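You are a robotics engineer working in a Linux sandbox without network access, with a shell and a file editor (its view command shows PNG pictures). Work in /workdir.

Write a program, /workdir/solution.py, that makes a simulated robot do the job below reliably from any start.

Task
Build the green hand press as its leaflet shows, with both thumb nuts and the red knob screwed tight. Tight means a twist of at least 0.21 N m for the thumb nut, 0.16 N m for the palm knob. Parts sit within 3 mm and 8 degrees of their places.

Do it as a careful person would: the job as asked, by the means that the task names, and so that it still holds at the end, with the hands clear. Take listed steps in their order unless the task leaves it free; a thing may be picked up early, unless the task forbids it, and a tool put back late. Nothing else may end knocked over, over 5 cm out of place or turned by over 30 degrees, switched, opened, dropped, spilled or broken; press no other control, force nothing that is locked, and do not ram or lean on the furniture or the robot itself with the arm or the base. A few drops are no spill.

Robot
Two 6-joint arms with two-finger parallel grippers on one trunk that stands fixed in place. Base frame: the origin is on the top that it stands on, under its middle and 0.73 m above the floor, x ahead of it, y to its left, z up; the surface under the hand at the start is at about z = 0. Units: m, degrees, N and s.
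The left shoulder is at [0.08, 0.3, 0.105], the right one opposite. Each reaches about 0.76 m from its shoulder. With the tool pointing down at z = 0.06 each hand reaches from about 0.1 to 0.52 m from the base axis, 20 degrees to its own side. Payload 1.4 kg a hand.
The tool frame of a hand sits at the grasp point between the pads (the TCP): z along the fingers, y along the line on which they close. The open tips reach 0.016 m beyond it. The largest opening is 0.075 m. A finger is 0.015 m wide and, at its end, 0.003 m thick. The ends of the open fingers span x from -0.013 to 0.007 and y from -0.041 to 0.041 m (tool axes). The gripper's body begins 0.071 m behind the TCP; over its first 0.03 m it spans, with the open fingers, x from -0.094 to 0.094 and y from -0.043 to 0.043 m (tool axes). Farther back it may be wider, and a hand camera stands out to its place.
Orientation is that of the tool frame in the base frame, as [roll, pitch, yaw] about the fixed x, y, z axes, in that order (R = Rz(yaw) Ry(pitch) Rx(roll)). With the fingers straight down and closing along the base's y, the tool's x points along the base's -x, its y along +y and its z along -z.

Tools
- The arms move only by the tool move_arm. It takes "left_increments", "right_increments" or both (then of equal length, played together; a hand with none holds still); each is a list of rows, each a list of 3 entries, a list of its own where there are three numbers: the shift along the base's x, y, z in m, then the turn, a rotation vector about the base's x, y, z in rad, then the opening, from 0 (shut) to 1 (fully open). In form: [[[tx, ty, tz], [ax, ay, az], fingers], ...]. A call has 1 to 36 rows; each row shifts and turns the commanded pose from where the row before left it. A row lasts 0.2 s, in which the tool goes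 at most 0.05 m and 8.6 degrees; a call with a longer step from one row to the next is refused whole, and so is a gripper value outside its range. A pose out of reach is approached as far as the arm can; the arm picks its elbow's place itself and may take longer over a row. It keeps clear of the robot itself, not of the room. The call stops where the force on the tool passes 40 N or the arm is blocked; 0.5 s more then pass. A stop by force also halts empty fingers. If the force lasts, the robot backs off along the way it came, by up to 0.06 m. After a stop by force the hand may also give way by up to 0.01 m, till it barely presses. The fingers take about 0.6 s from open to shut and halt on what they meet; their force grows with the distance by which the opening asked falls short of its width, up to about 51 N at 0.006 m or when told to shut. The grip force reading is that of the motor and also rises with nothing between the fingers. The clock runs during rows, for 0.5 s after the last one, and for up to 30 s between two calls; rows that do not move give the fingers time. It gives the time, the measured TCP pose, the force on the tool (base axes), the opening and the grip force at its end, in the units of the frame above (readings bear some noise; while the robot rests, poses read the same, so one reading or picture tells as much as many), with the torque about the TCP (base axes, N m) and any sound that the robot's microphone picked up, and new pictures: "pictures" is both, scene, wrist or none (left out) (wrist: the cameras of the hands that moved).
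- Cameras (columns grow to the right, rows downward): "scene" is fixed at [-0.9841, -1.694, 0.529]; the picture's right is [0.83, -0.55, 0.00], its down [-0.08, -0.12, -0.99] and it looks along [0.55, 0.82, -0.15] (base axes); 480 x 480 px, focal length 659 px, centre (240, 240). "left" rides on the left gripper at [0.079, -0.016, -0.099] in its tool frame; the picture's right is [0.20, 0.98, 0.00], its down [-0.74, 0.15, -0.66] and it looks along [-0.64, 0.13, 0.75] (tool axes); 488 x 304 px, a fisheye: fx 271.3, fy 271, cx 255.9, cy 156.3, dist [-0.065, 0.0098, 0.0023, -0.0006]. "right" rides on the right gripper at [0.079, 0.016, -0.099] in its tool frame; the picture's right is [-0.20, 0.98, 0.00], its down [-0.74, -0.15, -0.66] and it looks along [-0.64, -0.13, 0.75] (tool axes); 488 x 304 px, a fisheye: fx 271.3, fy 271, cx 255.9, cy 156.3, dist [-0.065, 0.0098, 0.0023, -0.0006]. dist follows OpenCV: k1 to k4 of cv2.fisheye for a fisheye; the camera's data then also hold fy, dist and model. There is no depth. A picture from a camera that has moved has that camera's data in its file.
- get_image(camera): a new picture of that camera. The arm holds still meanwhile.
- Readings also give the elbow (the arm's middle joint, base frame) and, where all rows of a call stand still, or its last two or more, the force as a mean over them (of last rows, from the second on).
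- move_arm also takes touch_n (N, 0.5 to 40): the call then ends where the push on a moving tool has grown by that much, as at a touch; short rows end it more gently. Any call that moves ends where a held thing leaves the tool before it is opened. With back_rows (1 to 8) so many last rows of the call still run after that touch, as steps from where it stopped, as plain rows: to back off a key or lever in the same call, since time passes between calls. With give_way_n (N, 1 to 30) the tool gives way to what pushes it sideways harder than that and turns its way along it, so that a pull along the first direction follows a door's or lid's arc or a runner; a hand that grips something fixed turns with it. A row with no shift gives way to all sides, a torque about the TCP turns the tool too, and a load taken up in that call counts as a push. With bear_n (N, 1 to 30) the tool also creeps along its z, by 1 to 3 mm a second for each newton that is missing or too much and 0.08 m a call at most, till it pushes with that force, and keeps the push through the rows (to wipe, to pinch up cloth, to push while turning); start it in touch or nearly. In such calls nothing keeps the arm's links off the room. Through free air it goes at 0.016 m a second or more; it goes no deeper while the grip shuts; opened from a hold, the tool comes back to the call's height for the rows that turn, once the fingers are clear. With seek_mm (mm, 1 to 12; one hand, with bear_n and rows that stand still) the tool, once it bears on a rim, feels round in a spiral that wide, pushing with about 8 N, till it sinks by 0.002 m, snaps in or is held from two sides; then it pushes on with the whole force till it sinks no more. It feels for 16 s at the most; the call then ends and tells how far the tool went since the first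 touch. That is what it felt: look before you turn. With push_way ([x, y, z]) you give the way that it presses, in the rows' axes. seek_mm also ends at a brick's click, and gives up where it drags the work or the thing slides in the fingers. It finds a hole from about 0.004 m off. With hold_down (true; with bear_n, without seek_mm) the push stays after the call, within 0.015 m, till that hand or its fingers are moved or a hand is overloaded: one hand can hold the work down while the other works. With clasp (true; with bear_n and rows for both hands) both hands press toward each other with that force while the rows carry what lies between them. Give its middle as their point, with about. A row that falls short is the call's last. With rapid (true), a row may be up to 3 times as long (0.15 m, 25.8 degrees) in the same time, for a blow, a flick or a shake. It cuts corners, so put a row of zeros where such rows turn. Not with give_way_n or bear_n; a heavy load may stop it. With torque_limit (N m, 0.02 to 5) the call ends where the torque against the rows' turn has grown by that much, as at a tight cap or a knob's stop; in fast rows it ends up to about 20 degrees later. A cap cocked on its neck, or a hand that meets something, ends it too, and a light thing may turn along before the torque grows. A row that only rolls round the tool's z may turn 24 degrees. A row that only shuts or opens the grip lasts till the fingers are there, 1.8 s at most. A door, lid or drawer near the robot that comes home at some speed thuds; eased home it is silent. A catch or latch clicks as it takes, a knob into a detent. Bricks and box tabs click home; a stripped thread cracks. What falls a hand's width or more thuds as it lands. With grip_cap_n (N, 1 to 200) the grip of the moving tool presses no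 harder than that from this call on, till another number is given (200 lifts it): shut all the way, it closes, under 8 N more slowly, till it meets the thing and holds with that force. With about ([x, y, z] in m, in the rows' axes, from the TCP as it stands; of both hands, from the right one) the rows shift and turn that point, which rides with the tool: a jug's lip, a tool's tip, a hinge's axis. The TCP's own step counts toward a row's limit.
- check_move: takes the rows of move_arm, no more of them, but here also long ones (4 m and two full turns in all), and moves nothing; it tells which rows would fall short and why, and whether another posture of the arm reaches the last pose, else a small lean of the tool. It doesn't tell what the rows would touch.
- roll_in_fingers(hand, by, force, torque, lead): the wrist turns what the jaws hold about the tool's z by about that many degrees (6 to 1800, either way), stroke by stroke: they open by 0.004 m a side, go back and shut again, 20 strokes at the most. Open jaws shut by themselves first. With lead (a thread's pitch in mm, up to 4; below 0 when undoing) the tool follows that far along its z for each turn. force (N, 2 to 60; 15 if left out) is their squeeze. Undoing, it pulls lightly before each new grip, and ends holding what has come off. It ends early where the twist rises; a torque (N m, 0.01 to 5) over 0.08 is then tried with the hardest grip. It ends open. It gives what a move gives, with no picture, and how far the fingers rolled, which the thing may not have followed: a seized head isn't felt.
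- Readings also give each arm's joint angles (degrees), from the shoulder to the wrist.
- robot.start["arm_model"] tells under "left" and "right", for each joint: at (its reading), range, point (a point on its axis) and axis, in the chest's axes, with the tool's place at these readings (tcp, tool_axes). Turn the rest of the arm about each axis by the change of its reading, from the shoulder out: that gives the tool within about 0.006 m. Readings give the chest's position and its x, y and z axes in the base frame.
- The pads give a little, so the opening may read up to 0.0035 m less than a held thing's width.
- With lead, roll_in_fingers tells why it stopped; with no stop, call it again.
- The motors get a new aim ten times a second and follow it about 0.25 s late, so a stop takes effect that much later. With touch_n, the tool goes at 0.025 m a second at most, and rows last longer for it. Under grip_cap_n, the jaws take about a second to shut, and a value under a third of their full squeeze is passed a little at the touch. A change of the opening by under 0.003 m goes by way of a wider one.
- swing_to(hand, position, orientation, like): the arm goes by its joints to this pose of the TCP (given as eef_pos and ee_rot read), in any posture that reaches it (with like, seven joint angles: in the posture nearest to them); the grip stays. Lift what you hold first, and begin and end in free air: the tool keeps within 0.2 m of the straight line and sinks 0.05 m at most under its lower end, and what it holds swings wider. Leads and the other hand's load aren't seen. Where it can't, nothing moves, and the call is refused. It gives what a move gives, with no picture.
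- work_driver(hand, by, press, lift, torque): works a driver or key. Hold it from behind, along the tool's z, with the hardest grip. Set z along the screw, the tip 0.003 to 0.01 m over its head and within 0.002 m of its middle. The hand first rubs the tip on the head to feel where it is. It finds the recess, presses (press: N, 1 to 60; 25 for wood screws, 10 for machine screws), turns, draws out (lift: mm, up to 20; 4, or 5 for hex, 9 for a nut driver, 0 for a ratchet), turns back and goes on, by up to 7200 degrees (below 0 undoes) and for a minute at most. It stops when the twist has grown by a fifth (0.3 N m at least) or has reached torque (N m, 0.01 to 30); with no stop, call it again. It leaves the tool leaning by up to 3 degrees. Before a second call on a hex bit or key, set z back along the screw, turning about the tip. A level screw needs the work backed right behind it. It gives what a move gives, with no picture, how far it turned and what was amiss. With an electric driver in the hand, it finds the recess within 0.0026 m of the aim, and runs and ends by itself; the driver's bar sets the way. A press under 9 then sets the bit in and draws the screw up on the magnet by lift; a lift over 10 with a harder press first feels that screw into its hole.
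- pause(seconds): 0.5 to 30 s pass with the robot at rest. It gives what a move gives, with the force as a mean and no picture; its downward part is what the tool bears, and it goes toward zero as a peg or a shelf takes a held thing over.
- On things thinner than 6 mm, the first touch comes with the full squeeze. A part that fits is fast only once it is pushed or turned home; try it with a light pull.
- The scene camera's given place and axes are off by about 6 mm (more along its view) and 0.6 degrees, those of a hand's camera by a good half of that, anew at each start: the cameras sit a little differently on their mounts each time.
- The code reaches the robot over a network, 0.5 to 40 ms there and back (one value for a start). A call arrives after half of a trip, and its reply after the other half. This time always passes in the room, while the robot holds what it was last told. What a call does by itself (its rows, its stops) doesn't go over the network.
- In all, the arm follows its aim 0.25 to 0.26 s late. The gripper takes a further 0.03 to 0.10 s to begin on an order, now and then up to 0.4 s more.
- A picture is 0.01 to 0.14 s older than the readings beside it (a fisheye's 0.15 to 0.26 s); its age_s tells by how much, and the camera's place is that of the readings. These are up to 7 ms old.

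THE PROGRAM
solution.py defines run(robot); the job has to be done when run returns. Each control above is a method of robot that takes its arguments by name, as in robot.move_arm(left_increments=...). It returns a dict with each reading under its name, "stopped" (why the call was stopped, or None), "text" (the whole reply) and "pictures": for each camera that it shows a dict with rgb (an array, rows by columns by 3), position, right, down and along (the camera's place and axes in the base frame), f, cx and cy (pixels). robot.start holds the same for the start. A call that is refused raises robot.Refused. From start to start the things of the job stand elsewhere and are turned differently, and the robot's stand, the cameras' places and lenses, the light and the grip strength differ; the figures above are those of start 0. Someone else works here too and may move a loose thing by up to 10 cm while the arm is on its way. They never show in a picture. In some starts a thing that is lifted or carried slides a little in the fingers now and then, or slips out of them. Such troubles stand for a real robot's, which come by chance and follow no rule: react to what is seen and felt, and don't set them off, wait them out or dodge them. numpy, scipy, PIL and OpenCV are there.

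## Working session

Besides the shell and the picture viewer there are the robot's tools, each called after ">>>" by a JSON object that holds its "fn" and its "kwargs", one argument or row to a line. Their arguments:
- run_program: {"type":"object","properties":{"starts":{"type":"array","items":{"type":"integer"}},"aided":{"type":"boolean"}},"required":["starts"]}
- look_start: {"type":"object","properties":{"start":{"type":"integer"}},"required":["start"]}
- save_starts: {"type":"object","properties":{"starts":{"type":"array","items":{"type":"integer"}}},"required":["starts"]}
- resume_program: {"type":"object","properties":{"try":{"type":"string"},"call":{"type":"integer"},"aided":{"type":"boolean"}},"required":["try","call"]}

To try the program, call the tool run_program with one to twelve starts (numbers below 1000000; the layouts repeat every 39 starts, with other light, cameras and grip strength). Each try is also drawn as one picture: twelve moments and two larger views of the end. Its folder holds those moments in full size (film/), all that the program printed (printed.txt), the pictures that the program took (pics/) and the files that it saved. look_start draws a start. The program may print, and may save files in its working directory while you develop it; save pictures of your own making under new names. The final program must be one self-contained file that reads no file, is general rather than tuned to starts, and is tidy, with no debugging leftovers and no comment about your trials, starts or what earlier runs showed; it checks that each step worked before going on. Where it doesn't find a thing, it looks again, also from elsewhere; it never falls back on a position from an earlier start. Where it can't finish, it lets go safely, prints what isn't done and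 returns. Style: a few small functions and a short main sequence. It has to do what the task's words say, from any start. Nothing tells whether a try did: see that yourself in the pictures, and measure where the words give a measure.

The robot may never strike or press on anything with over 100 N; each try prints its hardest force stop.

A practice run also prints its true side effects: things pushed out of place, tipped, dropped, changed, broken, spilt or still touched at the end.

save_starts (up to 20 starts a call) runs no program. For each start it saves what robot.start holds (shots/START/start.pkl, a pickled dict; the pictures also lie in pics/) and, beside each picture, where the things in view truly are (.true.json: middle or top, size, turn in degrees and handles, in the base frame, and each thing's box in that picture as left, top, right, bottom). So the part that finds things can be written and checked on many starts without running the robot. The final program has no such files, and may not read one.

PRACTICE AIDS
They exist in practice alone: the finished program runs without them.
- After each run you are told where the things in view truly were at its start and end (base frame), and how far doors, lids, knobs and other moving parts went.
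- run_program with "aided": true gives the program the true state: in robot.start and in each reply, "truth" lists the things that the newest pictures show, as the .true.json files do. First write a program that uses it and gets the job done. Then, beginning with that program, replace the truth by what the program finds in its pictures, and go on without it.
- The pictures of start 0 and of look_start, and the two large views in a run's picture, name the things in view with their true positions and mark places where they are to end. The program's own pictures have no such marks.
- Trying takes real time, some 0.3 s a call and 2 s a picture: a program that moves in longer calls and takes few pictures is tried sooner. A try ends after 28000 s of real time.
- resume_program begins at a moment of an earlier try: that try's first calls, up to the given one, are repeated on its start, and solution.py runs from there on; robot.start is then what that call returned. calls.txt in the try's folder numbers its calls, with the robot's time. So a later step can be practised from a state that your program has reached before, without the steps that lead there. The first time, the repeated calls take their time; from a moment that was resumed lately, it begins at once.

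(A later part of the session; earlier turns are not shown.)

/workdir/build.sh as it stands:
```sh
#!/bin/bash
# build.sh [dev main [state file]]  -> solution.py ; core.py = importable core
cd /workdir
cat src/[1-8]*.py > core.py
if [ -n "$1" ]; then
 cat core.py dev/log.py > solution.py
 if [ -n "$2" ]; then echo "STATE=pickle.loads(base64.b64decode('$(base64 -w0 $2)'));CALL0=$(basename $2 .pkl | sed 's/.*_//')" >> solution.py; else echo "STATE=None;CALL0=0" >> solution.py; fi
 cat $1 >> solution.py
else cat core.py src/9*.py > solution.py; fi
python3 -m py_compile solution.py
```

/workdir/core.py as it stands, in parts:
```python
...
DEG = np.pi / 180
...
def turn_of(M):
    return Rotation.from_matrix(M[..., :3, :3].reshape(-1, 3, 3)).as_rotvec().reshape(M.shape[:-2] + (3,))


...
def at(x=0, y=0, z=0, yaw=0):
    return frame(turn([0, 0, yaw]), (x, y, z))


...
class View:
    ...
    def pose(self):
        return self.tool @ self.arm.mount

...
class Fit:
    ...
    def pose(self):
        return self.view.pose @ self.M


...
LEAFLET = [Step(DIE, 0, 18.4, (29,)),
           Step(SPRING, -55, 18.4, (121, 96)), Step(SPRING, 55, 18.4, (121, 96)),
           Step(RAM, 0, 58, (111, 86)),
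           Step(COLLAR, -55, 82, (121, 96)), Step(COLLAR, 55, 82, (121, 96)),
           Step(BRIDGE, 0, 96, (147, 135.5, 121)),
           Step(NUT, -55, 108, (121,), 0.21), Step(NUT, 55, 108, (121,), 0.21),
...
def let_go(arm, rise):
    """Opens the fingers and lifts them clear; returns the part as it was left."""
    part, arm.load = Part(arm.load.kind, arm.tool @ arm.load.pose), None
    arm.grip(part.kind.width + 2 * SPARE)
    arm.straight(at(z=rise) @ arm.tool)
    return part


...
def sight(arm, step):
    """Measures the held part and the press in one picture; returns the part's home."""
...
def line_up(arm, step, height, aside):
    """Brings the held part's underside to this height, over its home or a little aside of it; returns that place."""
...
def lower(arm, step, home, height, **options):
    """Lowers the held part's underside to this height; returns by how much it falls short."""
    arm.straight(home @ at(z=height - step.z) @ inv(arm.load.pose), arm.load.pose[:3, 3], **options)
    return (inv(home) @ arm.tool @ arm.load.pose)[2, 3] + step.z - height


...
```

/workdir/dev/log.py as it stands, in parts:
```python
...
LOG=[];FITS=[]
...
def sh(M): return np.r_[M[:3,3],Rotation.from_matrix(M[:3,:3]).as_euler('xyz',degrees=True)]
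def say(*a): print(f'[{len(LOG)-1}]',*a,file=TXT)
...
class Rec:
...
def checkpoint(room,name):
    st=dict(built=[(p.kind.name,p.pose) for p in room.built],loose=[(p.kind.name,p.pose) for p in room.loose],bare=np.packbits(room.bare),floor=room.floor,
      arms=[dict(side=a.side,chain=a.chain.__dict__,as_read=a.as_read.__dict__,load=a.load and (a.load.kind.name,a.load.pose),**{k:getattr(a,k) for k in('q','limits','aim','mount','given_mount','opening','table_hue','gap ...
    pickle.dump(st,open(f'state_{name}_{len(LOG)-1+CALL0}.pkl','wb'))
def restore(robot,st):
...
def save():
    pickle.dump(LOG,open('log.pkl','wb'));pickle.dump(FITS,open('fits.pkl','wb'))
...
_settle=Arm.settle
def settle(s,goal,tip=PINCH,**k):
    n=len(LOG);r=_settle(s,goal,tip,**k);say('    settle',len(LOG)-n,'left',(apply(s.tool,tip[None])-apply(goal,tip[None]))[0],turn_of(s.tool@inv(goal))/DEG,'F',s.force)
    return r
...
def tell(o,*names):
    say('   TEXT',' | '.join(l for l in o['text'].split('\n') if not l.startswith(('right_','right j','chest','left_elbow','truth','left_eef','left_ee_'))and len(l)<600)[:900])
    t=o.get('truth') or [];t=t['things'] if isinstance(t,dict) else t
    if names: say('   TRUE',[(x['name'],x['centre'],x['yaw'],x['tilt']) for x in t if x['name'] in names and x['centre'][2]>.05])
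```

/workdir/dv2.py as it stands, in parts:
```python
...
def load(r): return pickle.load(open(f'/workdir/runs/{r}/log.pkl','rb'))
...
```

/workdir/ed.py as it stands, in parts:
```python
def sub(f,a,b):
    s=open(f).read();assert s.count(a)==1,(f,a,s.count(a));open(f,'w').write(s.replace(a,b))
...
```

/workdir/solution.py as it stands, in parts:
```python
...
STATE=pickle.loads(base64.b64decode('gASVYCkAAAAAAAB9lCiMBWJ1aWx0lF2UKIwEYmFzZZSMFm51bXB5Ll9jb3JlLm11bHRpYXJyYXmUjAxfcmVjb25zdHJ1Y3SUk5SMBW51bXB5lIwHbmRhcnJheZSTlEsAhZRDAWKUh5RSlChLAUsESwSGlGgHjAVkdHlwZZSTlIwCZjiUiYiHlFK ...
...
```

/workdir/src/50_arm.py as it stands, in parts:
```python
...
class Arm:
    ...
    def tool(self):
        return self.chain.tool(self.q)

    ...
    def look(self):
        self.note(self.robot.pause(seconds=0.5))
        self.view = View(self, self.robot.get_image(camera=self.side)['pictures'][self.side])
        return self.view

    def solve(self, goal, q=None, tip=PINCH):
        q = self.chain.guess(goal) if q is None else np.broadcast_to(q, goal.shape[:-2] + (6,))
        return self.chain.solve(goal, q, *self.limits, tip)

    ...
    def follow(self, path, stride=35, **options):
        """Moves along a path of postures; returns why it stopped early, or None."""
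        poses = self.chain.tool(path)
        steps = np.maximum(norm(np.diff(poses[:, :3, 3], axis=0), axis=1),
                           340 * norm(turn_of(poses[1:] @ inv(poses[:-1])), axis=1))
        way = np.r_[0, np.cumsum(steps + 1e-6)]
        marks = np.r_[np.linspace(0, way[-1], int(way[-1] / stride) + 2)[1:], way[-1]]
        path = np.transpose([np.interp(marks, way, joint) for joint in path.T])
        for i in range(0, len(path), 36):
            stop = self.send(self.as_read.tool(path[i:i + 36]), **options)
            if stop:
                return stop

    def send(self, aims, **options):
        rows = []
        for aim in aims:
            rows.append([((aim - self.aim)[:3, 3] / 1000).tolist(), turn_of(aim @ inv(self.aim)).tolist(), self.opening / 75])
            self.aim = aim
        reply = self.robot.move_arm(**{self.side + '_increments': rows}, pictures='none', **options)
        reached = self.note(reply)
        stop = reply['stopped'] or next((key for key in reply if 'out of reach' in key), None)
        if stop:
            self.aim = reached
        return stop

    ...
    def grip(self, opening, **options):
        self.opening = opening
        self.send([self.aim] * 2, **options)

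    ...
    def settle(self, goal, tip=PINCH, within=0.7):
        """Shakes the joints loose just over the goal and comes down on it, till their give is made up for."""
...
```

```bash
cd /workdir; cat ed.py; cat show.py; cat tr.py; cat dv2.py; ls runs
```

```text
def sub(f,a,b):
    s=open(f).read();assert s.count(a)==1,(f,a,s.count(a));open(f,'w').write(s.replace(a,b))
def block(f,a,b,new):
    s=open(f).read();i=s.index(a);j=s.index(b,i) if b else len(s);open(f,'w').write(s[:i]+new+s[j:])
# show.py run [name filter] [first last]  -> tmp/a.png of fits
import sys
from dv2 import *
r=sys.argv[1];L=load(r);F=pickle.load(open(f'runs/{r}/fits.pkl','rb'))
lo,hi=int(sys.argv[2]),int(sys.argv[3]);z=float(sys.argv[4]) if len(sys.argv)>4 else 2;cols=int(sys.argv[5]) if len(sys.argv)>5 else 3
ims=[];lab=[]
for i,e in enumerate(L):
    if lo<=i<=hi and e['call']=='get_image':
        p=list(e['o']['pictures'].values())[0];im=cv2.resize(cv2.convertScaleAbs(p['rgb'][:,:,::-1],alpha=1.25),None,fx=z,fy=z,interpolation=cv2.INTER_CUBIC)
        fs={f[1]:f for f in sorted(F,key=lambda f:f[2]) if f[0]==i}
        for k,f in enumerate(fs.values()):
            for u in f[3]: cv2.circle(im,tuple(((u+.5)*z*16-8).astype(int)),12,[(255,0,255),(255,255,0),(0,0,255)][k%3],-1,cv2.LINE_AA,4)
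        if z>1.2: im=im[:int(230*z),int(130*z):int(390*z)]
        ims.append(im);lab.append(f'{i} '+' '.join(f'{f[1]} {f[2]:.2f}' for f in fs.values()))
mont(ims,'tmp/a.png',cols,1,lab)
# tr.py run first last [side]: trace of calls
import sys
from dv2 import *
from core import *
L=load(sys.argv[1]);side=sys.argv[4] if len(sys.argv)>4 else 'left'
for i,e in enumerate(L):
    o=e['o']
    if int(sys.argv[2])<=i<=int(sys.argv[3]) and side+'_eef_pos' in o:
        rows=e['k'].get(side+'_increments',[]);d=np.sum([r[0] for r in rows],0)*1000 if rows else ''
        k={a:b for a,b in e['k'].items() if 'increments' not in a and a not in('pictures','seconds','hand')}
        print(i,e['call'][:5],len(rows),np.round(d,1) if rows else '',k or '',f"t{o['clock']}",np.array(o[side+'_eef_pos'])*1000,o[side+'_ee_rot'],'F',o[side+'_force'],'T',o[side+'_wrist_torque'],f"g{o[side+'_finger_gap']*1000:.1f}/{o[side+'_finger_force']}",(o['stopped'] or '')[:60])
import pickle,cv2,numpy as np
from mont import mont
np.set_printoptions(precision=2,suppress=True,linewidth=200)
def load(r): return pickle.load(open(f'/workdir/runs/{r}/log.pkl','rb'))
def pics(L,side='left'): return [(i,e['o']['pictures'][side]) for i,e in enumerate(L) if side in (e['o'].get('pictures') or {})]
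import glob,core
class Fake:
    def __init__(s,L): s.start=L[0]['o']
SURV=['008_start0','008_start6']+[f'009_start{k}' for k in(3,5,7,9,12,13,20,21,24,34)]
def views(L,arm=None,side='left'):
    arm=arm or core.Arm(Fake(L),side,core.Room());V=[]
    for i,e in enumerate(L):
        if side+'_eef_pos' in e['o']: arm.note(e['o'])
        if side in (e['o'].get('pictures') or {}):
            v=core.View(arm,e['o']['pictures'][side]);v.i=i;v.tag=e['tag'];v.truth=e['o'].get('truth');V.append(v)
    return arm,V
def truth(L):
    th={}
    for e in L:
        t=e['o'].get('truth') or []
        for x in (t['things'] if isinstance(t,dict) else t): th[(x['name'],tuple(x['centre']))]=x
    return list(th.values())
def ortho(v,z=0,res=2,x=(0,700),y=(-300,850)):
    X,Y=np.meshgrid(np.arange(x[1],x[0],-res),np.arange(y[1],y[0],-res),indexing='ij')
    uv=v.lens.project(core.apply(core.inv(v.pose),np.stack([X,Y,X*0+z],-1).astype(float))).astype(np.float32)
    return cv2.remap(v.rgb,uv,None,cv2.INTER_LINEAR)
def draw(f,solids=None,covers=(),z=4,pad=12,crop=True,M=None):
    v=f.view;M=f.M if M is None else M
    e=core.visible_edges(v.lens,solids,M,[(o,core.inv(v.pose)@N,1.5) for o,N in covers]);uv=v.lens.project(core.apply(M,e[0]))
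    im=cv2.resize(cv2.convertScaleAbs(v.rgb[:,:,::-1],alpha=1.3),None,fx=z,fy=z,interpolation=cv2.INTER_CUBIC)
    for p in uv: cv2.circle(im,tuple(((p+.5)*z*16-8).astype(int)),16,(255,0,255),-1,cv2.LINE_AA,4)
    if not crop or not len(uv): return im
    a=np.maximum(uv.min(0)-pad,0).astype(int)*z;b=(uv.max(0)+pad).astype(int)*z
    return im[a[1]:b[1],a[0]:b[0]]
def sh(M):
    return np.r_[M[:3,3],core.Rotation.from_matrix(M[:3,:3]).as_euler('xyz',degrees=True)]
NAMES={'die':'brass die','ram':'press ram','bridge':'press bridge','spring':'return spring','collar':'stop collar','thumb nut':'thumb nut','knob':'palm knob'}
PAL=dict(table=(40,70,110),green=(0,200,0),blue=(255,0,0),yellow=(0,255,255),red=(0,0,255),steel=(200,200,200),black=(120,0,120))
def classes(v):
    im=np.zeros_like(v.rgb)
    for k,c in PAL.items(): im[v.colours[k]&v.colours['usable']]=c
    return im
import base64,os
def state(run,k=0):
    """room from a checkpoint (offline)"""
    src=open('/workdir/dev/log.py').read();g=dict(vars(core));
    exec(src[src.index('KINDS='):src.index('_fit=fit')]+src[src.index('def restore'):src.index('def save')].replace('room.arms[0].look()',''),g)
    return g['restore'](None,pickle.load(open(glob.glob(f'/workdir/runs/{run}/state_{k}_*.pkl')[0],'rb')))
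def view_at(L,i,arm):
    for e in L[:i+1]:
        if arm.side+'_eef_pos' in e['o']: arm.note(e['o'])
    return core.View(arm,L[i]['o']['pictures'][arm.side])
def things(e):
    t=e['o'].get('truth') or []
    return t['things'] if isinstance(t,dict) else t
002_start1
004_start0
005_start0
006_start4
007_start0
007_start39
007_start78
008_start0
008_start6
009_start12
009_start13
009_start20
009_start21
009_start24
009_start3
009_start34
009_start5
009_start7
009_start9
010_start0
011_start0
012_start0
013_start3
014_start3
015_start3
016_start3
017_start3
018_start3
019_start3
020_start3
```

```bash
cd /workdir; sed -i 's/^def settle(s,goal,tip=PINCH,\*\*k):/def settle(s,goal,tip=PINCH,*a,**k):/; s/r=_settle(s,goal,tip,\*\*k)/r=_settle(s,goal,tip,*a,**k)/' dev/log.py; ./build.sh dev/s1.py runs/019_start3/state_over7_395.pkl; grep -n "def settle" solution.py
```

```text
375:    def settle(M, reaches):
737:    def settle(self, goal, tip=PINCH, within=0.7):
1152:def settle(s,goal,tip=PINCH,*a,**k):
```

>>> {"fn": "resume_program", "kwargs": {
  "try": "019_start3",
  "call": 395,
  "aided": true
}}

```text
start 3: the program ran to its end; ended at 903 s after 116 calls; force stops 0; side effects: none; picture: runs/021_start3/film.png
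truly, at the start (base frame, m): brass die middle [0.411, 0.416, 0.008], turned -171.0 degrees; press ram middle [0.455, 0.293, 0.045], turned -108.0 degrees; press bridge middle [0.467, 0.009, 0.006], turned 69.0 degrees; return spring middle [0.258, 0.424, 0.025], turned -34.0 degrees; stop collar middle [0.277, 0.167, 0.006], turned 154.0 degrees; return spring middle [0.247, 0.296, 0.025], turned 141.0 degrees; stop collar middle [0.157, 0.193, 0.006], turned -45.0 degrees; thumb nut middle [0.426, 0.164, 0.007], turned 12.0 degrees; thumb nut middle [0.294, 0.028, 0.007], turned -142.0 degrees; palm knob middle [0.293, -0.115, 0.015], turned 149.0 degrees; separator drum middle [0.455, -0.254, 0.031], turned -86.0 degrees; orange rotor middle [0.273, -0.262, 0.013], turned -70.0 degrees; rotor nut middle [0.243, -0.357, 0.007], turned 90.0 degrees; catch cup middle [0.468, -0.482, 0.028], turned 90.0 degrees; gate rest middle [0.238, -0.452, 0.007], turned 0.0 degrees; hand press leaflet middle [0.626, 0.162, 0.133], turned -93.0 degrees
truly, at the end (base frame, m): brass die middle [0.348, 0.188, 0.026], turned 90.0 degrees; press ram middle [0.348, 0.188, 0.103], turned -90.0 degrees; press bridge middle [0.348, 0.188, 0.102], turned 90.0 degrees; return spring middle [0.348, 0.133, 0.043], turned 45.0 degrees; stop collar middle [0.348, 0.243, 0.088], turned -23.0 degrees; thumb nut middle [0.348, 0.133, 0.114], turned -130.0 degrees; thumb nut middle [0.294, 0.028, 0.007], turned -142.0 degrees; palm knob middle [0.293, -0.115, 0.015], turned 149.0 degrees; orange rotor middle [0.273, -0.262, 0.013], turned -70.0 degrees; rotor nut middle [0.243, -0.357, 0.007], turned 90.0 degrees; gate rest middle [0.238, -0.452, 0.007], turned 0.0 degrees; hand press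 leaflet middle [0.626, 0.162, 0.133], turned -93.0 degrees; separator drum middle [0.455, -0.254, 0.031], turned -86.0 degrees; catch cup middle [0.468, -0.482, 0.028], turned 90.0 degrees; feed hopper middle [0.398, -0.587, 0.023], turned 90.0 degrees; spring separator leaflet middle [0.632, -0.422, 0.133], turned -90.0 degrees
Traceback (most recent call last):
  File "solution.py", line 1105, in f
    o=getattr(s.r,name)(**k);LOG.append(dict(tag=s.tag,call=name,k=k,o=o))
Refused: row 1 steps farther than a row can; nothing moved
5.224731013
```

```bash
cd /workdir; cat runs/021_start3/dev.txt | cut -c1-330; cat runs/021_start3/printed.txt | tail -20
```

```text
[4]   fit thumb nut q0.75 n67 moved [ 0.21 -0.05  0.31 -0.08 -0.9   0.  ]
[4]   fit base q0.85 n86 moved [-1.84  1.97 -0.21 -0.07  0.09 -0.27]
[4]  -> sight off [ -0.2   -0.33 124.17  -1.3   -1.57  -0.03] in hand [ -0.46   0.77  19.52 180.     0.   180.  ] gap 26.6 F [ 1.9 -0.9 -0.3]
[7]   fit thumb nut q0.78 n66 moved [ 0.39 -0.33 -0.46  0.09  2.73  0.  ]
[7]   fit base q0.84 n136 moved [-1.07  0.19  1.17  0.12  0.11 -0.14]
[7]  -> sight off [ -0.74   2.47 126.52   0.4   -0.38  -0.08] in hand [ -0.85   0.44  19.99 180.     0.   180.  ] gap 26.6 F [ 1.8  0.9 -0.9]
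[10]     settle 3 left [ 0.02 -0.53 -0.13] [ 0.18  0.08 -0.19] F [ 1.4 -0.8  0.3]
[12]   fit thumb nut q0.78 n65 moved [-0.01 -0.08 -0.02  0.04  2.71  0.  ]
[12]   fit base q0.82 n138 moved [-2.4   0.89  0.78  0.04  0.08 -0.28]
[12]  -> sight off [  1.    -1.05 124.29   0.1   -0.1   -0.02] in hand [ -0.84   0.37  20.01 180.     0.   180.  ] gap 26.6 F [ 0.8 -0.5  0.5]
[13]     settle 1 left [-0.16  0.2  -0.31] [ 0.12  0.07 -0.22] F [-0.1  0.2  0.3]
[15]   fit thumb nut q0.83 n65 moved [ 0.13  0.02 -0.13  0.02  2.47  0.  ]
[15]   fit base q0.84 n140 moved [-1.53  0.85  0.86  0.15  0.05 -0.18]
[15]  -> sight off [ -0.32   0.56 123.01  -0.02  -0.1   -0.07] in hand [ -0.97   0.39  20.14 180.     0.   180.  ] gap 26.6 F [ 1.8 -0.9  0.5]
[16]     settle 1 left [-0.05  0.02  0.09] [ 0.03  0.08 -0.07] F [ 1.2 -0.4 -0.2]
[17]  -> lower to 116 short 1.7 [-0.86  0.12  9.71 -0.01 -0.   -0.17] F [1.5 0.9 7.2]
[17] peck (0, 0) [ -0.86   0.12 117.71  -0.01  -0.    -0.17] j7 94 F [1.5 0.9 7.2] T [0.08, 0.02, -0.01] 26.6 56.3 [([0.349, 0.132, 0.128], 37.0, 0)] 699.4
[18]  -> lower to 127 short -1.1 [-0.64 -2.28 17.92 -0.61  0.06  0.02] F [-0.7  0.6 -0.8]
[19]     settle 1 left [-0.17 -0.13 -1.14] [ 0.16  0.14 -0.07] F [ 1.8 -0.2  0.1]
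[20]  -> lower to 116 short 1.7 [-0.19  0.57  9.7  -0.02 -0.1   0.03] F [1.4 1.1 7.7]
[20] peck (1.6, 0) [  0.19  -0.99 117.71  -0.02  -0.1    0.03] j7 94 F [1.4 1.1 7.7] T [0.1, 0.03, -0.02] 26.6 55.8 [([0.35, 0.132, 0.128], 37.0, 0)] 705.2
[21]  -> lower to 127 short -1.0 [ 1.63 -1.95 17.99 -0.51  0.05  0.32] F [-1.8  0.9 -1.3]
[22]     settle 1 left [-0.53 -0.48  0.31] [ 0.19 -0.08 -0.27] F [0.9 0.3 0.5]
[23]  -> lower to 116 short 1.6 [ 0.2   1.84  9.61  0.08 -0.11 -0.17] F [0.6 0.6 8. ]
[23] peck (-1.6, 0) [ -0.18   3.4  117.61   0.08  -0.11  -0.17] j7 94 F [0.6 0.6 8. ] T [0.03, -0.01, 0.03] 26.6 55.8 [([0.345, 0.132, 0.128], 37.0, 0)] 711.2
[24]  -> lower to 127 short -2.0 [-0.84 -1.46 17.01 -0.52 -0.05 -0.28] F [-1.5  1.2 -1. ]
[26]     settle 2 left [-0.52  0.18  0.69] [0.13 0.05 0.03] F [1.5 0.6 0.5]
[27]  -> lower to 116 short 0.8 [ 0.5   0.48  8.85 -0.1   0.2   0.12] F [ 1.  -0.9  0.4]
[27] peck (0, 1.6) [  2.05   0.86 116.85  -0.1    0.2    0.12] j7 93 F [ 1.  -0.9  0.4] T [0.02, -0.01, -0.02] 26.6 55.8 [([0.348, 0.134, 0.126], 37.0, 0)] 720.4
[28]  -> lower to 127 short -0.8 [-0.78 -0.95 18.21 -0.49  0.25  0.01] F [-1.6  0.7 -0.9]
[29]     settle 1 left [ 0.11  0.84 -0.84] [ 0.16  0.14 -0.17] F [ 0.7 -0.4 -0.7]
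[30]  -> lower to 116 short 1.8 [-0.24  1.22  9.81 -0.01 -0.   -0.37] F [0.9 0.8 8.3]
[30] peck (0, -1.6) [ -1.79   0.84 117.81  -0.01  -0.    -0.37] j7 94 F [0.9 0.8 8.3] T [0.08, -0.01, 0.0] 26.6 56.1 [([0.348, 0.131, 0.128], 37.0, 0)] 726.2
[31]  -> lower to 127 short -1.2 [-1.25 -0.5  17.8  -0.51  0.05 -0.48] F [-0.2 -1.3 -0.7]
[32]     settle 1 left [ 0.58  0.29 -0.34] [0.13 0.05 0.13] F [ 0.7 -0.5 -0.6]
[33]  -> lower to 116 short 1.7 [0.71 1.02 9.69 0.11 0.18 0.22] F [ 1.4 -0.5  6.6]
[33] peck (3.2, 0) [  1.46  -2.09 117.69   0.11   0.18   0.22] j7 94 F [ 1.4 -0.5  6.6] T [0.05, 0.05, 0.04] 26.3 55.7 [([0.351, 0.133, 0.128], 37.0, 0)] 732.3
[34]  -> lower to 127 short 0.2 [ 0.23 -1.35 19.21 -0.58  0.36  0.21] F [-1.4  0.5 -1.8]
[35]     settle 1 left [-0.2   0.5   0.28] [0.13 0.04 0.03] F [ 0.8 -0.9  1.3]
[36]  -> lower to 116 short 1.8 [ 0.51  0.71  9.81 -0.02 -0.01  0.03] F [2.4 0.8 5.9]
[36] peck (1.6, 1.6) [  2.44  -0.47 117.81  -0.02  -0.01   0.03] j7 93 F [2.4 0.8 5.9] T [0.01, 0.01, 0.01] 26.3 56.2 [([0.35, 0.134, 0.128], 37.0, 0)] 738.3
[37]  -> lower to 127 short -0.1 [ 0.26 -1.04 18.9  -0.51  0.05  0.12] F [-1.9  1.  -0.1]
[38]     settle 1 left [0.74 0.39 0.62] [ 0.03 -0.24 -0.27] F [ 0.  -0.6  0.7]
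[39]  -> lower to 116 short 2.0 [ 0.78 -0.15 10.01 -0.12 -0.09 -0.17] F [0.5 0.5 3.7]
[39] peck (1.6, -1.6) [ -0.4   -2.08 118.02  -0.12  -0.09  -0.17] j7 94 F [0.5 0.5 3.7] T [0.0, 0.02, 0.02] 26.3 55.8 [([0.351, 0.131, 0.128], 37.0, 0)] 744.3
[40]  -> lower to 127 short -0.8 [ 0.19 -1.42 18.18 -0.52 -0.05 -0.28] F [-1.1  0.4 -1. ]
[42]     settle 2 left [ 0.14 -0.47  0.62] [ 0.06 -0.15 -0.27] F [1.3 0.  0.1]
[43]  -> lower to 116 short 2.0 [-0.83  0.23  9.99  0.07 -0.12 -0.27] F [0.7 0.  0.8]
[43] again (0, 1.6) [  0.72   0.61 117.99   0.07  -0.12  -0.27] j7 93 F [0.7 0.  0.8] T [-0.01, -0.01, 0.01] 26.3 55.6 [([0.349, 0.133, 0.127], 37.0, 0)] 753.5
[44]  -> lower to 127 short -0.1 [-0.72 -1.02 18.88 -0.42  0.03 -0.28] F [-0.4  0.7 -1.2]
[46]     settle 2 left [-0.76  0.03 -1.29] [0.12 0.06 0.03] F [ 1.4 -0.5 -0.3]
[47]  -> lower to 116 short 1.6 [ 0.6   1.04  9.65 -0.12 -0.09  0.03] F [0.5 0.  8. ]
[47] again (-1.6, 0) [  0.22   2.6  117.65  -0.12  -0.09   0.03] j7 94 F [0.5 0.  8. ] T [0.04, -0.04, 0.01] 26.3 56.0 [([0.346, 0.133, 0.128], 37.0, 0)] 762.5
[48]  -> lower to 127 short -1.5 [-0.    0.18 17.52 -0.5   0.05  0.02] F [-1.2  0.2 -0.7]
[49]     settle 1 left [ 0.54  0.55 -0.79] [-0.03 -0.11  0.12] F [-0.3 -0.4 -0.5]
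[50]  -> lower to 116 short 1.7 [-0.09  0.19  9.66 -0.29  0.23  0.12] F [0.9 0.  7.9]
[50] again (3.2, 0) [  0.67  -2.91 117.67  -0.29   0.23   0.12] j7 94 F [0.9 0.  7.9] T [0.06, 0.01, 0.02] 26.3 56.0 [([0.352, 0.132, 0.128], 37.0, 0)] 768.3
[51]  -> lower to 127 short -1.0 [-0.2  -2.11 18.02 -0.69  0.27  0.11] F [-3.3 -0.1 -1.3]
[52]     settle 1 left [-0.61 -0.69 -0.19] [ 0.   -0.02 -0.17] F [ 0.7 -0.2  0.2]
[53]  -> lower to 116 short -0.3 [-0.25  0.37  7.7   0.08 -0.02 -0.07] F [ 0.4 -0.4 -0.3]
[53] again (0, 1.6) [  1.31   0.74 115.7    0.08  -0.02  -0.07] j7 94 F [ 0.4 -0.4 -0.3] T [0.0, -0.01, -0.02] 26.3 56.2 [([0.349, 0.133, 0.125], 37.0, 0)] 774.3
[54]  -> lower to 125 short -1.2 [-1.15 -1.42 15.79 -0.4   0.14 -0.08] F [-1.  -0.2 -1.3]
[54] pull [  0.4   -1.04 123.79  -0.4    0.14  -0.08] j7 94 F [-1.  -0.2 -1.3] T [-0.02, -0.03, -0.02] 26.3 56.0 [([0.35, 0.133, 0.133], 37.0, 0)] 775.3
[55]  -> lower to 116 short 1.6 [-0.05 -0.81  9.62 -0.5   0.14  0.01] F [0.5 0.4 4.4]
[55] down [  1.51  -0.43 117.62  -0.5    0.14   0.01] j7 94 F [0.5 0.4 4.4] T [0.01, 0.01, 0.02] 26.3 56.2 [([0.35, 0.133, 0.128], 37.0, 1)] 777.2
[56] turned [ -1.26   0.93 117.41  -0.79   0.52 -64.11] j7 32 F [-2.2 -0.6  2.6] T [0.01, 0.01, 0.04] 26.3 55.4 [([0.348, 0.131, 0.128], -27.0, 1)] 779.8
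[57] pull [ -1.1   -1.6  126.14  -0.93   0.12 -64.61] j7 32 F [-1.2  0.8 -0.7] T [0.0, -0.02, 0.05] 26.3 55.4 [([0.35, 0.131, 0.136], -28.0, 1)] 781.3
[58] down [  0.41   0.94 116.1   -0.37   0.66 -64.71] j7 31 F [-0.2  0.4  0.7] T [0.0, 0.02, 0.03] 26.3 56.1 [([0.348, 0.132, 0.126], -28.0, 1)] 782.9
[59] turned [   0.27    1.16  115.18   -0.48    0.76 -129.18] j7 -26 F [ 1.3 -0.3  0.7] T [0.01, 0.02, 0.01] 26.3 55.2 [([0.348, 0.133, 0.124], -92.0, 1)] 785.4
[60] pull [  -0.23   -0.27  122.44   -0.23    0.13 -129.69] j7 -26 F [ 0.5  0.8 -1.4] T [0.01, 0.0, 0.02] 26.3 55.5 [([0.349, 0.132, 0.131], -93.0, 0)] 787.0
[61] down [   0.06    0.06  116.82   -0.31    0.34 -129.68] j7 -26 F [ 0.9 -1.4 -0.3] T [0.02, 0.01, -0.03] 26.3 55.4 [([0.349, 0.133, 0.126], -93.0, 1)] 788.5
[62] turned [ -0.24   0.31 113.53  -0.32   0.06 166.13] j7 -86 F [ 0.2 -1.2  0.3] T [0.03, -0.14, 0.03] 26.3 56.2 [([0.348, 0.133, 0.122], -157.0, 0)] 791.0
[63] pull [ -0.59   1.15 115.04  -1.07  -0.47 166.23] j7 -86 F [ -2.5   5.2 -25.5] T [-0.08, -0.39, 0.06] 26.3 56.3 [([0.348, 0.133, 0.122], -158.0, 0)] 792.6
[64] down [ -0.79   0.6  113.67  -0.55  -0.4  165.52] j7 -87 F [ 2.3 -1.3 -0.2] T [0.09, 0.19, 0.01] 26.3 56.2 [([0.348, 0.133, 0.122], -158.0, 0)] 794.1
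[66]   fit thumb nut q0.58 n65 moved [-0.35 -0.03  0.02  0.02  1.66  0.  ]
[66]   fit base q0.75 n49 moved [-0.7   0.27  0.05 -0.   -0.03 -0.23]
[66]  -> sight off [  1.26  -0.3  114.59  -0.65  -0.55  -0.02] in hand [ -0.62   0.36  20.12 180.     0.   180.  ] gap 26.3 F [ 1.8 -2.1  0.1]
[70] stroke 0 [  1.7    0.33 118.36  -0.41   0.16 166.44] j7 -86 F [ 0.8 -1.   4.5] T [0.02, -0.03, 0.06] 26.6 15.8 [([0.348, 0.133, 0.121], 19.0, 0)] 804.6
[74] stroke 1 [  1.51   0.12 117.02  -0.07   0.62 166.54] j7 -85 F [-0.3 -0.6  2.1] T [-0.06, -0.09, 0.03] 26.9 12.7 [([0.348, 0.133, 0.121], -155.0, 0)] 813.6
[78] stroke 2 [  0.9    0.52 116.16  -0.31   0.15 166.43] j7 -86 F [ 0.4 -0.9  1. ] T [-0.05, -0.06, 0.06] 27.4 9.5 [([0.348, 0.133, 0.12], 27.0, 0)] 822.3
[82] stroke 3 [  2.19   0.19 115.95  -0.08   0.43 166.34] j7 -86 F [-0.3 -1.7  4.5] T [0.04, 0.0, 0.05] 26.6 15.1 [([0.348, 0.133, 0.119], -158.0, 0)] 831.4
[86] stroke 4 [  1.82   0.18 114.23  -0.06   0.63 166.44] j7 -86 F [0.1 0.7 0.4] T [-0.08, -0.08, 0.04] 27.2 13.1 [([0.348, 0.133, 0.119], 23.0, 0)] 840.2
[90] stroke 5 [  1.41   0.08 114.05  -0.21   0.23 166.83] j7 -85 F [ 0.9 -0.6  1.5] T [-0.04, -0.05, 0.06] 26.6 15.4 [([0.348, 0.133, 0.118], -160.0, 0)] 849.0
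[94] stroke 6 [  1.79   0.3  111.85  -0.31   0.24 166.84] j7 -85 F [ 0.1  0.5 -0.2] T [-0.04, -0.13, 0.02] 26.9 11.1 [([0.348, 0.133, 0.118], 20.0, 0)] 857.8
[98] stroke 7 [  1.77   0.23 111.68  -0.11   0.13 166.43] j7 -86 F [-0.2 -1.1  5. ] T [-0.01, -0.01, 0.03] 26.9 10.9 [([0.348, 0.133, 0.117], -160.0, 0)] 866.9
[102] stroke 8 [  0.71   0.36 110.87   0.08   0.1  167.03] j7 -85 F [ 0.5 -1.8  3.8] T [-0.03, -0.11, 0.02] 26.9 11.1 [([0.348, 0.133, 0.116], 18.0, 0)] 875.9
[106] stroke 9 [  0.57   0.34 109.39   0.06  -0.1  166.82] j7 -85 F [-0.2 -1.   0.3] T [-0.05, -0.11, 0.03] 26.9 10.5 [([0.348, 0.133, 0.116], -162.0, 0)] 884.4
[110] stroke 10 [  1.44   0.37 108.55   0.11   0.4  166.83] j7 -85 F [ 0.2 -2.1  4.1] T [-0.05, -0.1, 0.05] 27.4 13.5 [([0.348, 0.133, 0.115], 9.0, 0)] 893.3
[114]    stopped: move_arm stopped in row 13 (left hand): the torque grew by the amount asked; the commanded pose is now the measured one
[114] stroke 11 [   4.22    0.9   107.66    0.31    0.48 -172.67] j7 -66 F [-0.2  0.7  0.5] T [0.03, 0.07, -0.05] 27.7 13.6 [([0.348, 0.133, 0.115], -130.0, 0)] 902.2
[114]    TEXT clock: 902.2 | left_force: [-0.2, 0.7, 0.5] | left_wrist_torque: [0.03, 0.07, -0.05] | left_finger_gap: 0.0277 | left_finger_force: 13.6 | left_joint angles: [36.4, 19.7, 0.0, 80.6, 81.1, 91.5, -65.9] | left joints allow a turn about the tool's z of: [50.0, -190.0] | stopped in row 13 (left hand): the torque grew b
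Traceback (most recent call last):
  File "solution.py", line 1105, in f
    o=getattr(s.r,name)(**k);LOG.append(dict(tag=s.tag,call=name,k=k,o=o))
Refused: row 1 steps farther than a row can; nothing moved
5.224731013
```

```bash
cd /workdir; ls -l --time-style=full-iso runs/009_start*/log.pkl runs/009_start*/calls.txt | awk '{print $7,$9}' | sort; tail -n1 runs/009_start3/calls.txt; python3 tr.py 021_start3 62 74 | cut -c1-260; python3 tr.py 021_start3 110 116 | cut -c1-260; ps aux --sort=-%cpu | head -5
```

```text
00:00:00.000000000 runs/009_start12/calls.txt
00:00:00.000000000 runs/009_start13/calls.txt
00:00:00.000000000 runs/009_start20/calls.txt
00:00:00.000000000 runs/009_start21/calls.txt
00:00:00.000000000 runs/009_start24/calls.txt
00:00:00.000000000 runs/009_start3/calls.txt
00:00:00.000000000 runs/009_start34/calls.txt
00:00:00.000000000 runs/009_start5/calls.txt
00:00:00.000000000 runs/009_start7/calls.txt
00:00:00.000000000 runs/009_start9/calls.txt
05:20:34.088170202 runs/009_start21/log.pkl
05:20:36.340170101 runs/009_start9/log.pkl
05:20:36.528170093 runs/009_start20/log.pkl
05:20:36.572170091 runs/009_start13/log.pkl
05:20:49.808169496 runs/009_start7/log.pkl
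05:20:52.480169376 runs/009_start5/log.pkl
05:20:52.592169371 runs/009_start24/log.pkl
05:20:52.836169360 runs/009_start12/log.pkl
05:21:05.252168803 runs/009_start34/log.pkl
05:21:05.752168780 runs/009_start3/log.pkl
31 33.9 s get_image
62 move_ 10 [ 1.5 -4.  -0.7]  t791.0 [357.  130.1 135. ] [-178.3, -1.0, 56.5] F [0.2, -1.2, 0.3] T [0.03, -0.14, 0.03] g26.3/56.2 
63 move_ 5 [0. 0. 9.]  t792.6 [356.4 130.  136.5] [-177.6, -0.4, 56.6] F [-2.5, 5.2, -25.5] T [-0.08, -0.39, 0.06] g26.3/56.3 
64 move_ 5 [-0. -0. -9.]  t794.1 [356.7 129.7 135.1] [-178.1, -0.5, 55.9] F [2.3, -1.3, -0.2] T [0.09, 0.19, 0.01] g26.3/56.2 
65 pause 0   t795.1 [356.7 129.7 135.1] [-178.1, -0.5, 55.9] F [1.8, -2.1, 0.1] T [0.0, 0.13, 0.06] g26.3/56.1 
67 move_ 2 [0. 0. 0.]  t796.6 [356.8 129.8 135.2] [-178.1, -0.6, 55.8] F [0.1, -0.2, -0.8] T [0.0, 0.03, -0.01] g40.3/0.1 
68 move_ 10 [-10.2   0.5   1.6] {'rapid': True} t799.1 [345.5 131.5 138.7] [178.3, 0.3, -111.1] F [0.9, 0.0, 1.5] T [0.05, 0.0, -0.04] g40.3/0.1 
69 move_ 2 [0. 0. 0.] {'grip_cap_n': 15} t801.3 [346.6 131.5 138.9] [178.6, 0.5, -110.4] F [0.3, 0.5, 0.8] T [0.0, -0.05, -0.02] g26.6/15.1 
70 move_ 14 [10.6 -0.6  1.1] {'rapid': True, 'torque_limit': 0.15} t804.6 [357.8 131.8 140.2] [-178.2, -1.1, 56.8] F [0.8, -1.0, 4.5] T [0.02, -0.03, 0.06] g26.6/15.8 
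71 move_ 2 [0. 0. 0.]  t805.8 [357.8 131.8 139.6] [-178.0, -1.1, 55.6] F [0.8, -1.5, 0.5] T [0.0, 0.02, 0.0] g39.5/0.1 
72 move_ 10 [-10.6   0.6  -1.7] {'rapid': True} t808.3 [344.8 131.2 136.9] [178.4, 0.4, -111.3] F [1.3, -0.4, 1.0] T [-0.01, 0.03, 0.01] g39.5/0.0 
73 move_ 2 [0. 0. 0.] {'grip_cap_n': 15} t810.2 [346.3 130.7 137.3] [178.7, 0.5, -110.1] F [1.2, -0.3, 0.8] T [-0.07, 0.02, -0.03] g27.2/13.0 
74 move_ 14 [10.6 -0.6  1.1] {'rapid': True, 'torque_limit': 0.15} t813.6 [357.8 131.5 138.9] [-178.5, -1.6, 56.9] F [-0.3, -0.6, 2.1] T [-0.06, -0.09, 0.03] g26.9/12.7 
110 move_ 14 [10.6 -0.6  1.1] {'rapid': True, 'torque_limit': 0.15} t893.3 [357.5 131.6 130.4] [-178.7, -1.4, 57.2] F [0.2, -2.1, 4.1] T [-0.05, -0.1, 0.05] g27.4/13.5 
111 move_ 2 [0. 0. 0.]  t894.4 [357.7 131.7 130.4] [-178.6, -1.2, 56.7] F [0.1, 0.3, -0.4] T [0.0, -0.02, 0.03] g40.3/0.0 
112 move_ 10 [-10.6   0.6  -1.7] {'rapid': True} t897.0 [345.3 131.8 128.8] [177.9, 0.9, -110.3] F [1.1, -0.6, 0.7] T [0.0, 0.05, -0.01] g40.3/0.0 
113 move_ 2 [0. 0. 0.] {'grip_cap_n': 15} t898.9 [346.4 131.7 128.9] [178.4, 0.9, -109.4] F [0.3, -0.4, 0.6] T [0.01, 0.02, -0.05] g27.4/11.6 
114 move_ 14 [10.6 -0.6  1.1] {'rapid': True, 'torque_limit': 0.15} t902.2 [357.7 135.9 129.9] [-179.3, -1.9, 77.7] F [-0.2, 0.7, 0.5] T [0.03, 0.07, -0.05] g27.7/13.6 stopped in row 13 (left hand): the torque grew by the amount
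115 move_ 2 [0. 0. 0.]  t903.3 [356.7 135.2 129.9] [-179.6, -1.9, 79.8] F [0.1, 0.1, 0.3] T [0.01, 0.04, -0.05] g39.8/0.0 
USER       PID %CPU %MEM    VSZ   RSS TTY      STAT START   TIME COMMAND
root         1  0.3  0.3  65692 13380 ?        S<Ll 04:34   0:33 /process_api --firecracker-init --addr 0.0.0.0:2024 --max-ws-buffer-size 32768 --block-local-connections --log-vsock-port 5002 --control-vsock-port 5001 --listen-vsock-port 2024 --tcp-readiness-only --auth-required
root      2018  0.2  0.0      0     0 ?        I    05:14   0:21 [kdamond.0]
```

```bash
cd /workdir; cat runs/019_start3/dev.txt | cut -c1-420 | tail -32
```

```text
[31] [  -3.79    5.02   26.86 -178.     -2.64  -47.87] [-20.94  14.07  87.25  78.3   -1.93  77.46]
[33] let_go
[37]  -> choose_grip [ 292.5 -120. ] merit 10.5 pitch 0 at [-0.64 -0.77 19.  ] q [-55.81  51.01  42.19  87.6    0.96  99.94] direct True
[37] pick knob
[41]   fit knob q0.83 n52 moved [-0.11  0.41  0.57  0.01 -0.   -0.  ]
[44]   fit knob q0.81 n52 moved [ 0.24  0.17  0.6   0.01 -0.02  0.  ]
[47]     settle 3 left [1.39 0.14 0.75] [ 0.21 -0.17  0.02] F [ 0.1 -1.2  0. ]
[55]   fit knob q0.68 n63 moved [-0.98 -0.31  1.28  0.25 -0.77 -0.  ]
[55]   fit base q0.91 n86 moved [-2.43  0.69  1.23 -0.02  0.06 -0.48]
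[55]  -> sight off [  2.65  -0.27 157.39  -1.24  -3.13  -0.04] in hand [   0.43    0.53   18.48 -179.75    0.95 -129.88] gap 38.4 F [-1.9  0.5 -1.5]
[57]     settle 2 left [-0.28 -0.02 -0.47] [-0.2  -0.65 -0.06] F [-0.9  0.9 -0.1]
[59]   fit knob q0.67 n63 moved [-0.13 -0.17  0.26  0.09  0.33  0.  ]
[59]   fit base q0.83 n85 moved [-2.29  1.34  1.36 -0.02 -0.01 -0.28]
[59]  -> sight off [  0.23  -0.29 149.75  -0.39  -0.18  -0.09] in hand [   0.65    0.53   18.23 -179.66    0.63 -129.88] gap 38.4 F [-1.3  0.8 -0.8]
[60]  -> lower to 144 short 0.2 [-2.39  1.07  8.23  0.04  0.38 -0.19] F [ 1.5 -0.6  1. ]
[60]    TEXT clock: 737.4 | left_force: [1.5, -0.6, 1.0] | left_wrist_torque: [0.0, 0.01, -0.06] | left_finger_gap: 0.0384 | left_finger_force: 55.9 | left_joint angles: [13.8, 11.2, 0.0, 83.7, 87.1, 90.2, 78.6] | left joints allow a turn about the tool's z of: [40.0, -30.0]
[60]    TRUE [('palm knob', [0.346, 0.186, 0.162], 172.0, 1)]
[61]  -> lower to 141 short 2.2 [-2.44  0.96  7.24 -0.03  0.46 -0.09] F [1.2 1.5 8.6]
[61]    TEXT clock: 738.8 | left_force: [1.2, 1.5, 8.6] | left_wrist_torque: [0.06, 0.0, 0.01] | left_finger_gap: 0.0384 | left_finger_force: 56.0 | left_joint angles: [13.8, 11.1, 0.0, 84.1, 86.8, 90.1, 78.6] | left joints allow a turn about the tool's z of: [210.0, -30.0]
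[61]    TRUE [('palm knob', [0.346, 0.186, 0.162], 172.0, 1)]
[63]   fit knob q0.73 n63 moved [-0.22 -0.15  0.26  0.08  0.5   0.  ]
[63]   fit base q0.85 n81 moved [-1.85  1.29  0.18 -0.02 -0.03 -0.18]
[63]  -> sight off [ -2.88   0.34 144.71  -0.11   0.96  -0.02] in hand [   0.9     0.6    17.97 -179.58    0.12 -129.89] gap 38.4 F [0.7 0.8 8.4]
[64]     ['heard: thud, thud']
[64]    TEXT clock: 748.2 | left_force: [1.0, -0.7, -0.4] | left_mean force: [0.23, -0.07, -0.23] | left_wrist_torque: [0.02, 0.0, 0.03] | left_finger_gap: 0.0596 | left_finger_force: 0.0 | left_joint angles: [27.2, 8.5, 0.0, 88.7, 84.9, 90.0, -87.5] | heard: thud, thud | fingers rolled: 180.0 | strokes: 2
[64]    TRUE []
[64] [  -2.14   21.85   17.57 -179.09    0.89   50.64] [-27.14   8.51  88.68  84.92   0.   -87.45]
[65]    stopped: roll_in_fingers the jaws are shut, and hold nothing
[65]    TEXT clock: 753.9 | left_force: [-1.0, 0.5, -0.8] | left_mean force: [-0.92, 0.64, -0.6] | left_wrist_torque: [0.0, -0.02, 0.02] | left_finger_gap: 0.0 | left_finger_force: 43.0 | left_joint angles: [27.3, 8.5, 0.0, 88.6, 84.8, 90.2, -87.9] | fingers rolled: 0.0 | strokes: 0 | stopped: the jaws are shut, and hold nothing
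[65]    TRUE []
[65] [  -1.36   20.51   18.47 -179.41    0.81   50.03] [-27.28   8.49  88.51  84.82   0.13 -87.91]
[67] let_go
```

```bash
cd /workdir
python3 - <<'E'
from ed import *
sub('src/50_arm.py','''        rows = []
        for aim in aims:
            rows.append([((aim - self.aim)[:3, 3] / 1000).tolist(), turn_of(aim @ inv(self.aim)).tolist(), self.opening / 75])
            self.aim = aim
''','''        rows, longest = [], 3 if options.get('rapid') else 1
        for aim in aims:
            shift, spin = (aim - self.aim)[:3, 3], turn_of(aim @ inv(self.aim))
            count = int(max(norm(shift) / 48, norm(spin) / (8.4 * DEG)) / longest) + 1
            rows += [[(shift / 1000 / count).tolist(), (spin / count).tolist(), self.opening / 75]] * count
            self.aim = aim
''')
sub('src/50_arm.py','''        for i in range(0, len(path), 36):
            stop = self.send(self.as_read.tool(path[i:i + 36]), **options)''','''        for i in range(0, len(path), 33):
            stop = self.send(self.as_read.tool(path[i:i + 33]), **options)''')
E
cat > dev/s2.py <<'E'

def run(robot):
    robot=Rec(robot)
    try:
        room=restore(robot,STATE);a=room.arms[0];step=LEAFLET[7];g=step.gates[0];nm=('thumb nut','palm knob')
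        def st(tag,home):
            o=LOG[-1]['o'];t=[(x['centre'],x['yaw'],x['tilt']) for x in (o.get('truth') or []) if x['name'] in nm and x['centre'][2]>.05]
            say(tag,sh(inv(home)@a.tool@a.load.pose)+[0,0,step.z,0,0,0],'j7',round(a.q[5]/DEG),'F',a.force,'T',o['left_wrist_torque'],round(a.gap,1),o['left_finger_force'],t,o['clock'])
        home=sight(a,step)
        def arc(home,y0,y1,z0,z1):
            P=np.array([home@at(z=z0+(z1-z0)*t-step.z,yaw=(y0+(y1-y0)*t)*DEG)@inv(a.load.pose) for t in np.linspace(0,1,25)])
            return a.solve(P)[0]
        a.follow(arc(home,0,105,g+8,g+8));home=line_up(a,step,g+3,(1.4,.7));R=[]
        for k,d in enumerate([(3,0),(0,3),(-3,0),(0,-3),(-2.8,-2.8),(2,2),(0,0),(0,0)]):
            h=at(*d)@home;a.settle(h@at(z=g+3-step.z)@inv(a.load.pose),a.load.pose[:3,3],1.5)
            s=lower(a,step,h,g-3,stride=3);st(f'peck {d}',home)
            down=(a.as_read.tool(a.q)@inv(a.tool))[:3,:3]@[0,0,-1]
            a.send([a.aim]*2,bear_n=10,seek_mm=6,push_way=down.tolist());a.aim=a.as_read.tool(a.q);tell(LOG[-1]['o']);st('sought',home)
            z=(inv(home)@a.tool@a.load.pose)[2,3]+step.z
            if k>=5 and z<g-5.5: break
            lower(a,step,h,g+8)
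        h=at(*(inv(home)@a.tool@a.load.pose)[:2,3]@home[:2,:2].T)@home
        a.follow(arc(h,0,-200,z-1,z-2),stride=90,rapid=True);st('turned',home)
        a.follow(arc(h,-200,-200,z-2,z+4),stride=3);st('pull',home);up=(inv(home)@a.tool@a.load.pose)[2,3]+step.z
        a.follow(arc(h,-200,-200,z+4,z),stride=3);st('down',home)
        checkpoint(room,'turned')
        if up>z+2.5: return
        for k in range(24):
            a.opening=40;a.follow(np.r_[arc(h,-200,-200,z,z)[:1],arc(h,-200,0,z,z)],stride=135,rapid=True);st('back',home);a.grip(0,grip_cap_n=20)
            stop=a.follow(arc(h,0,-200,z,z-.69),stride=135,rapid=True,torque_limit=.15);z-=.69;st(f'stroke {k}',home)
            if stop: break
        checkpoint(room,'snug')
        a.grip(40);y=np.arctan2(*(inv(h)@a.tool@a.load.pose)[1::-1,0])/DEG;y=y-360*(y>30)
        a.follow(arc(h,y,-20,z,z),stride=45);a.grip(0,grip_cap_n=200);st('gripped',home)
        for k in range(40):
            a.follow(arc(h,-20-3*k,-23-3*k,z,z),stride=20);st('tight',home)
            if abs(LOG[-1]['o']['left_wrist_torque'][2])>1.2: break
        y=-23-3*k
        for k in range(14):
            a.follow(arc(h,y+3*k,y+3+3*k,z,z),stride=20);st('undo',home)
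        let_go(a,40);a.look()
    except Exception: traceback.print_exc(limit=-3)
    finally: save();print(time.process_time())
E
./build.sh dev/s2.py runs/019_start3/state_over7_395.pkl
```

```text
(no output)
```

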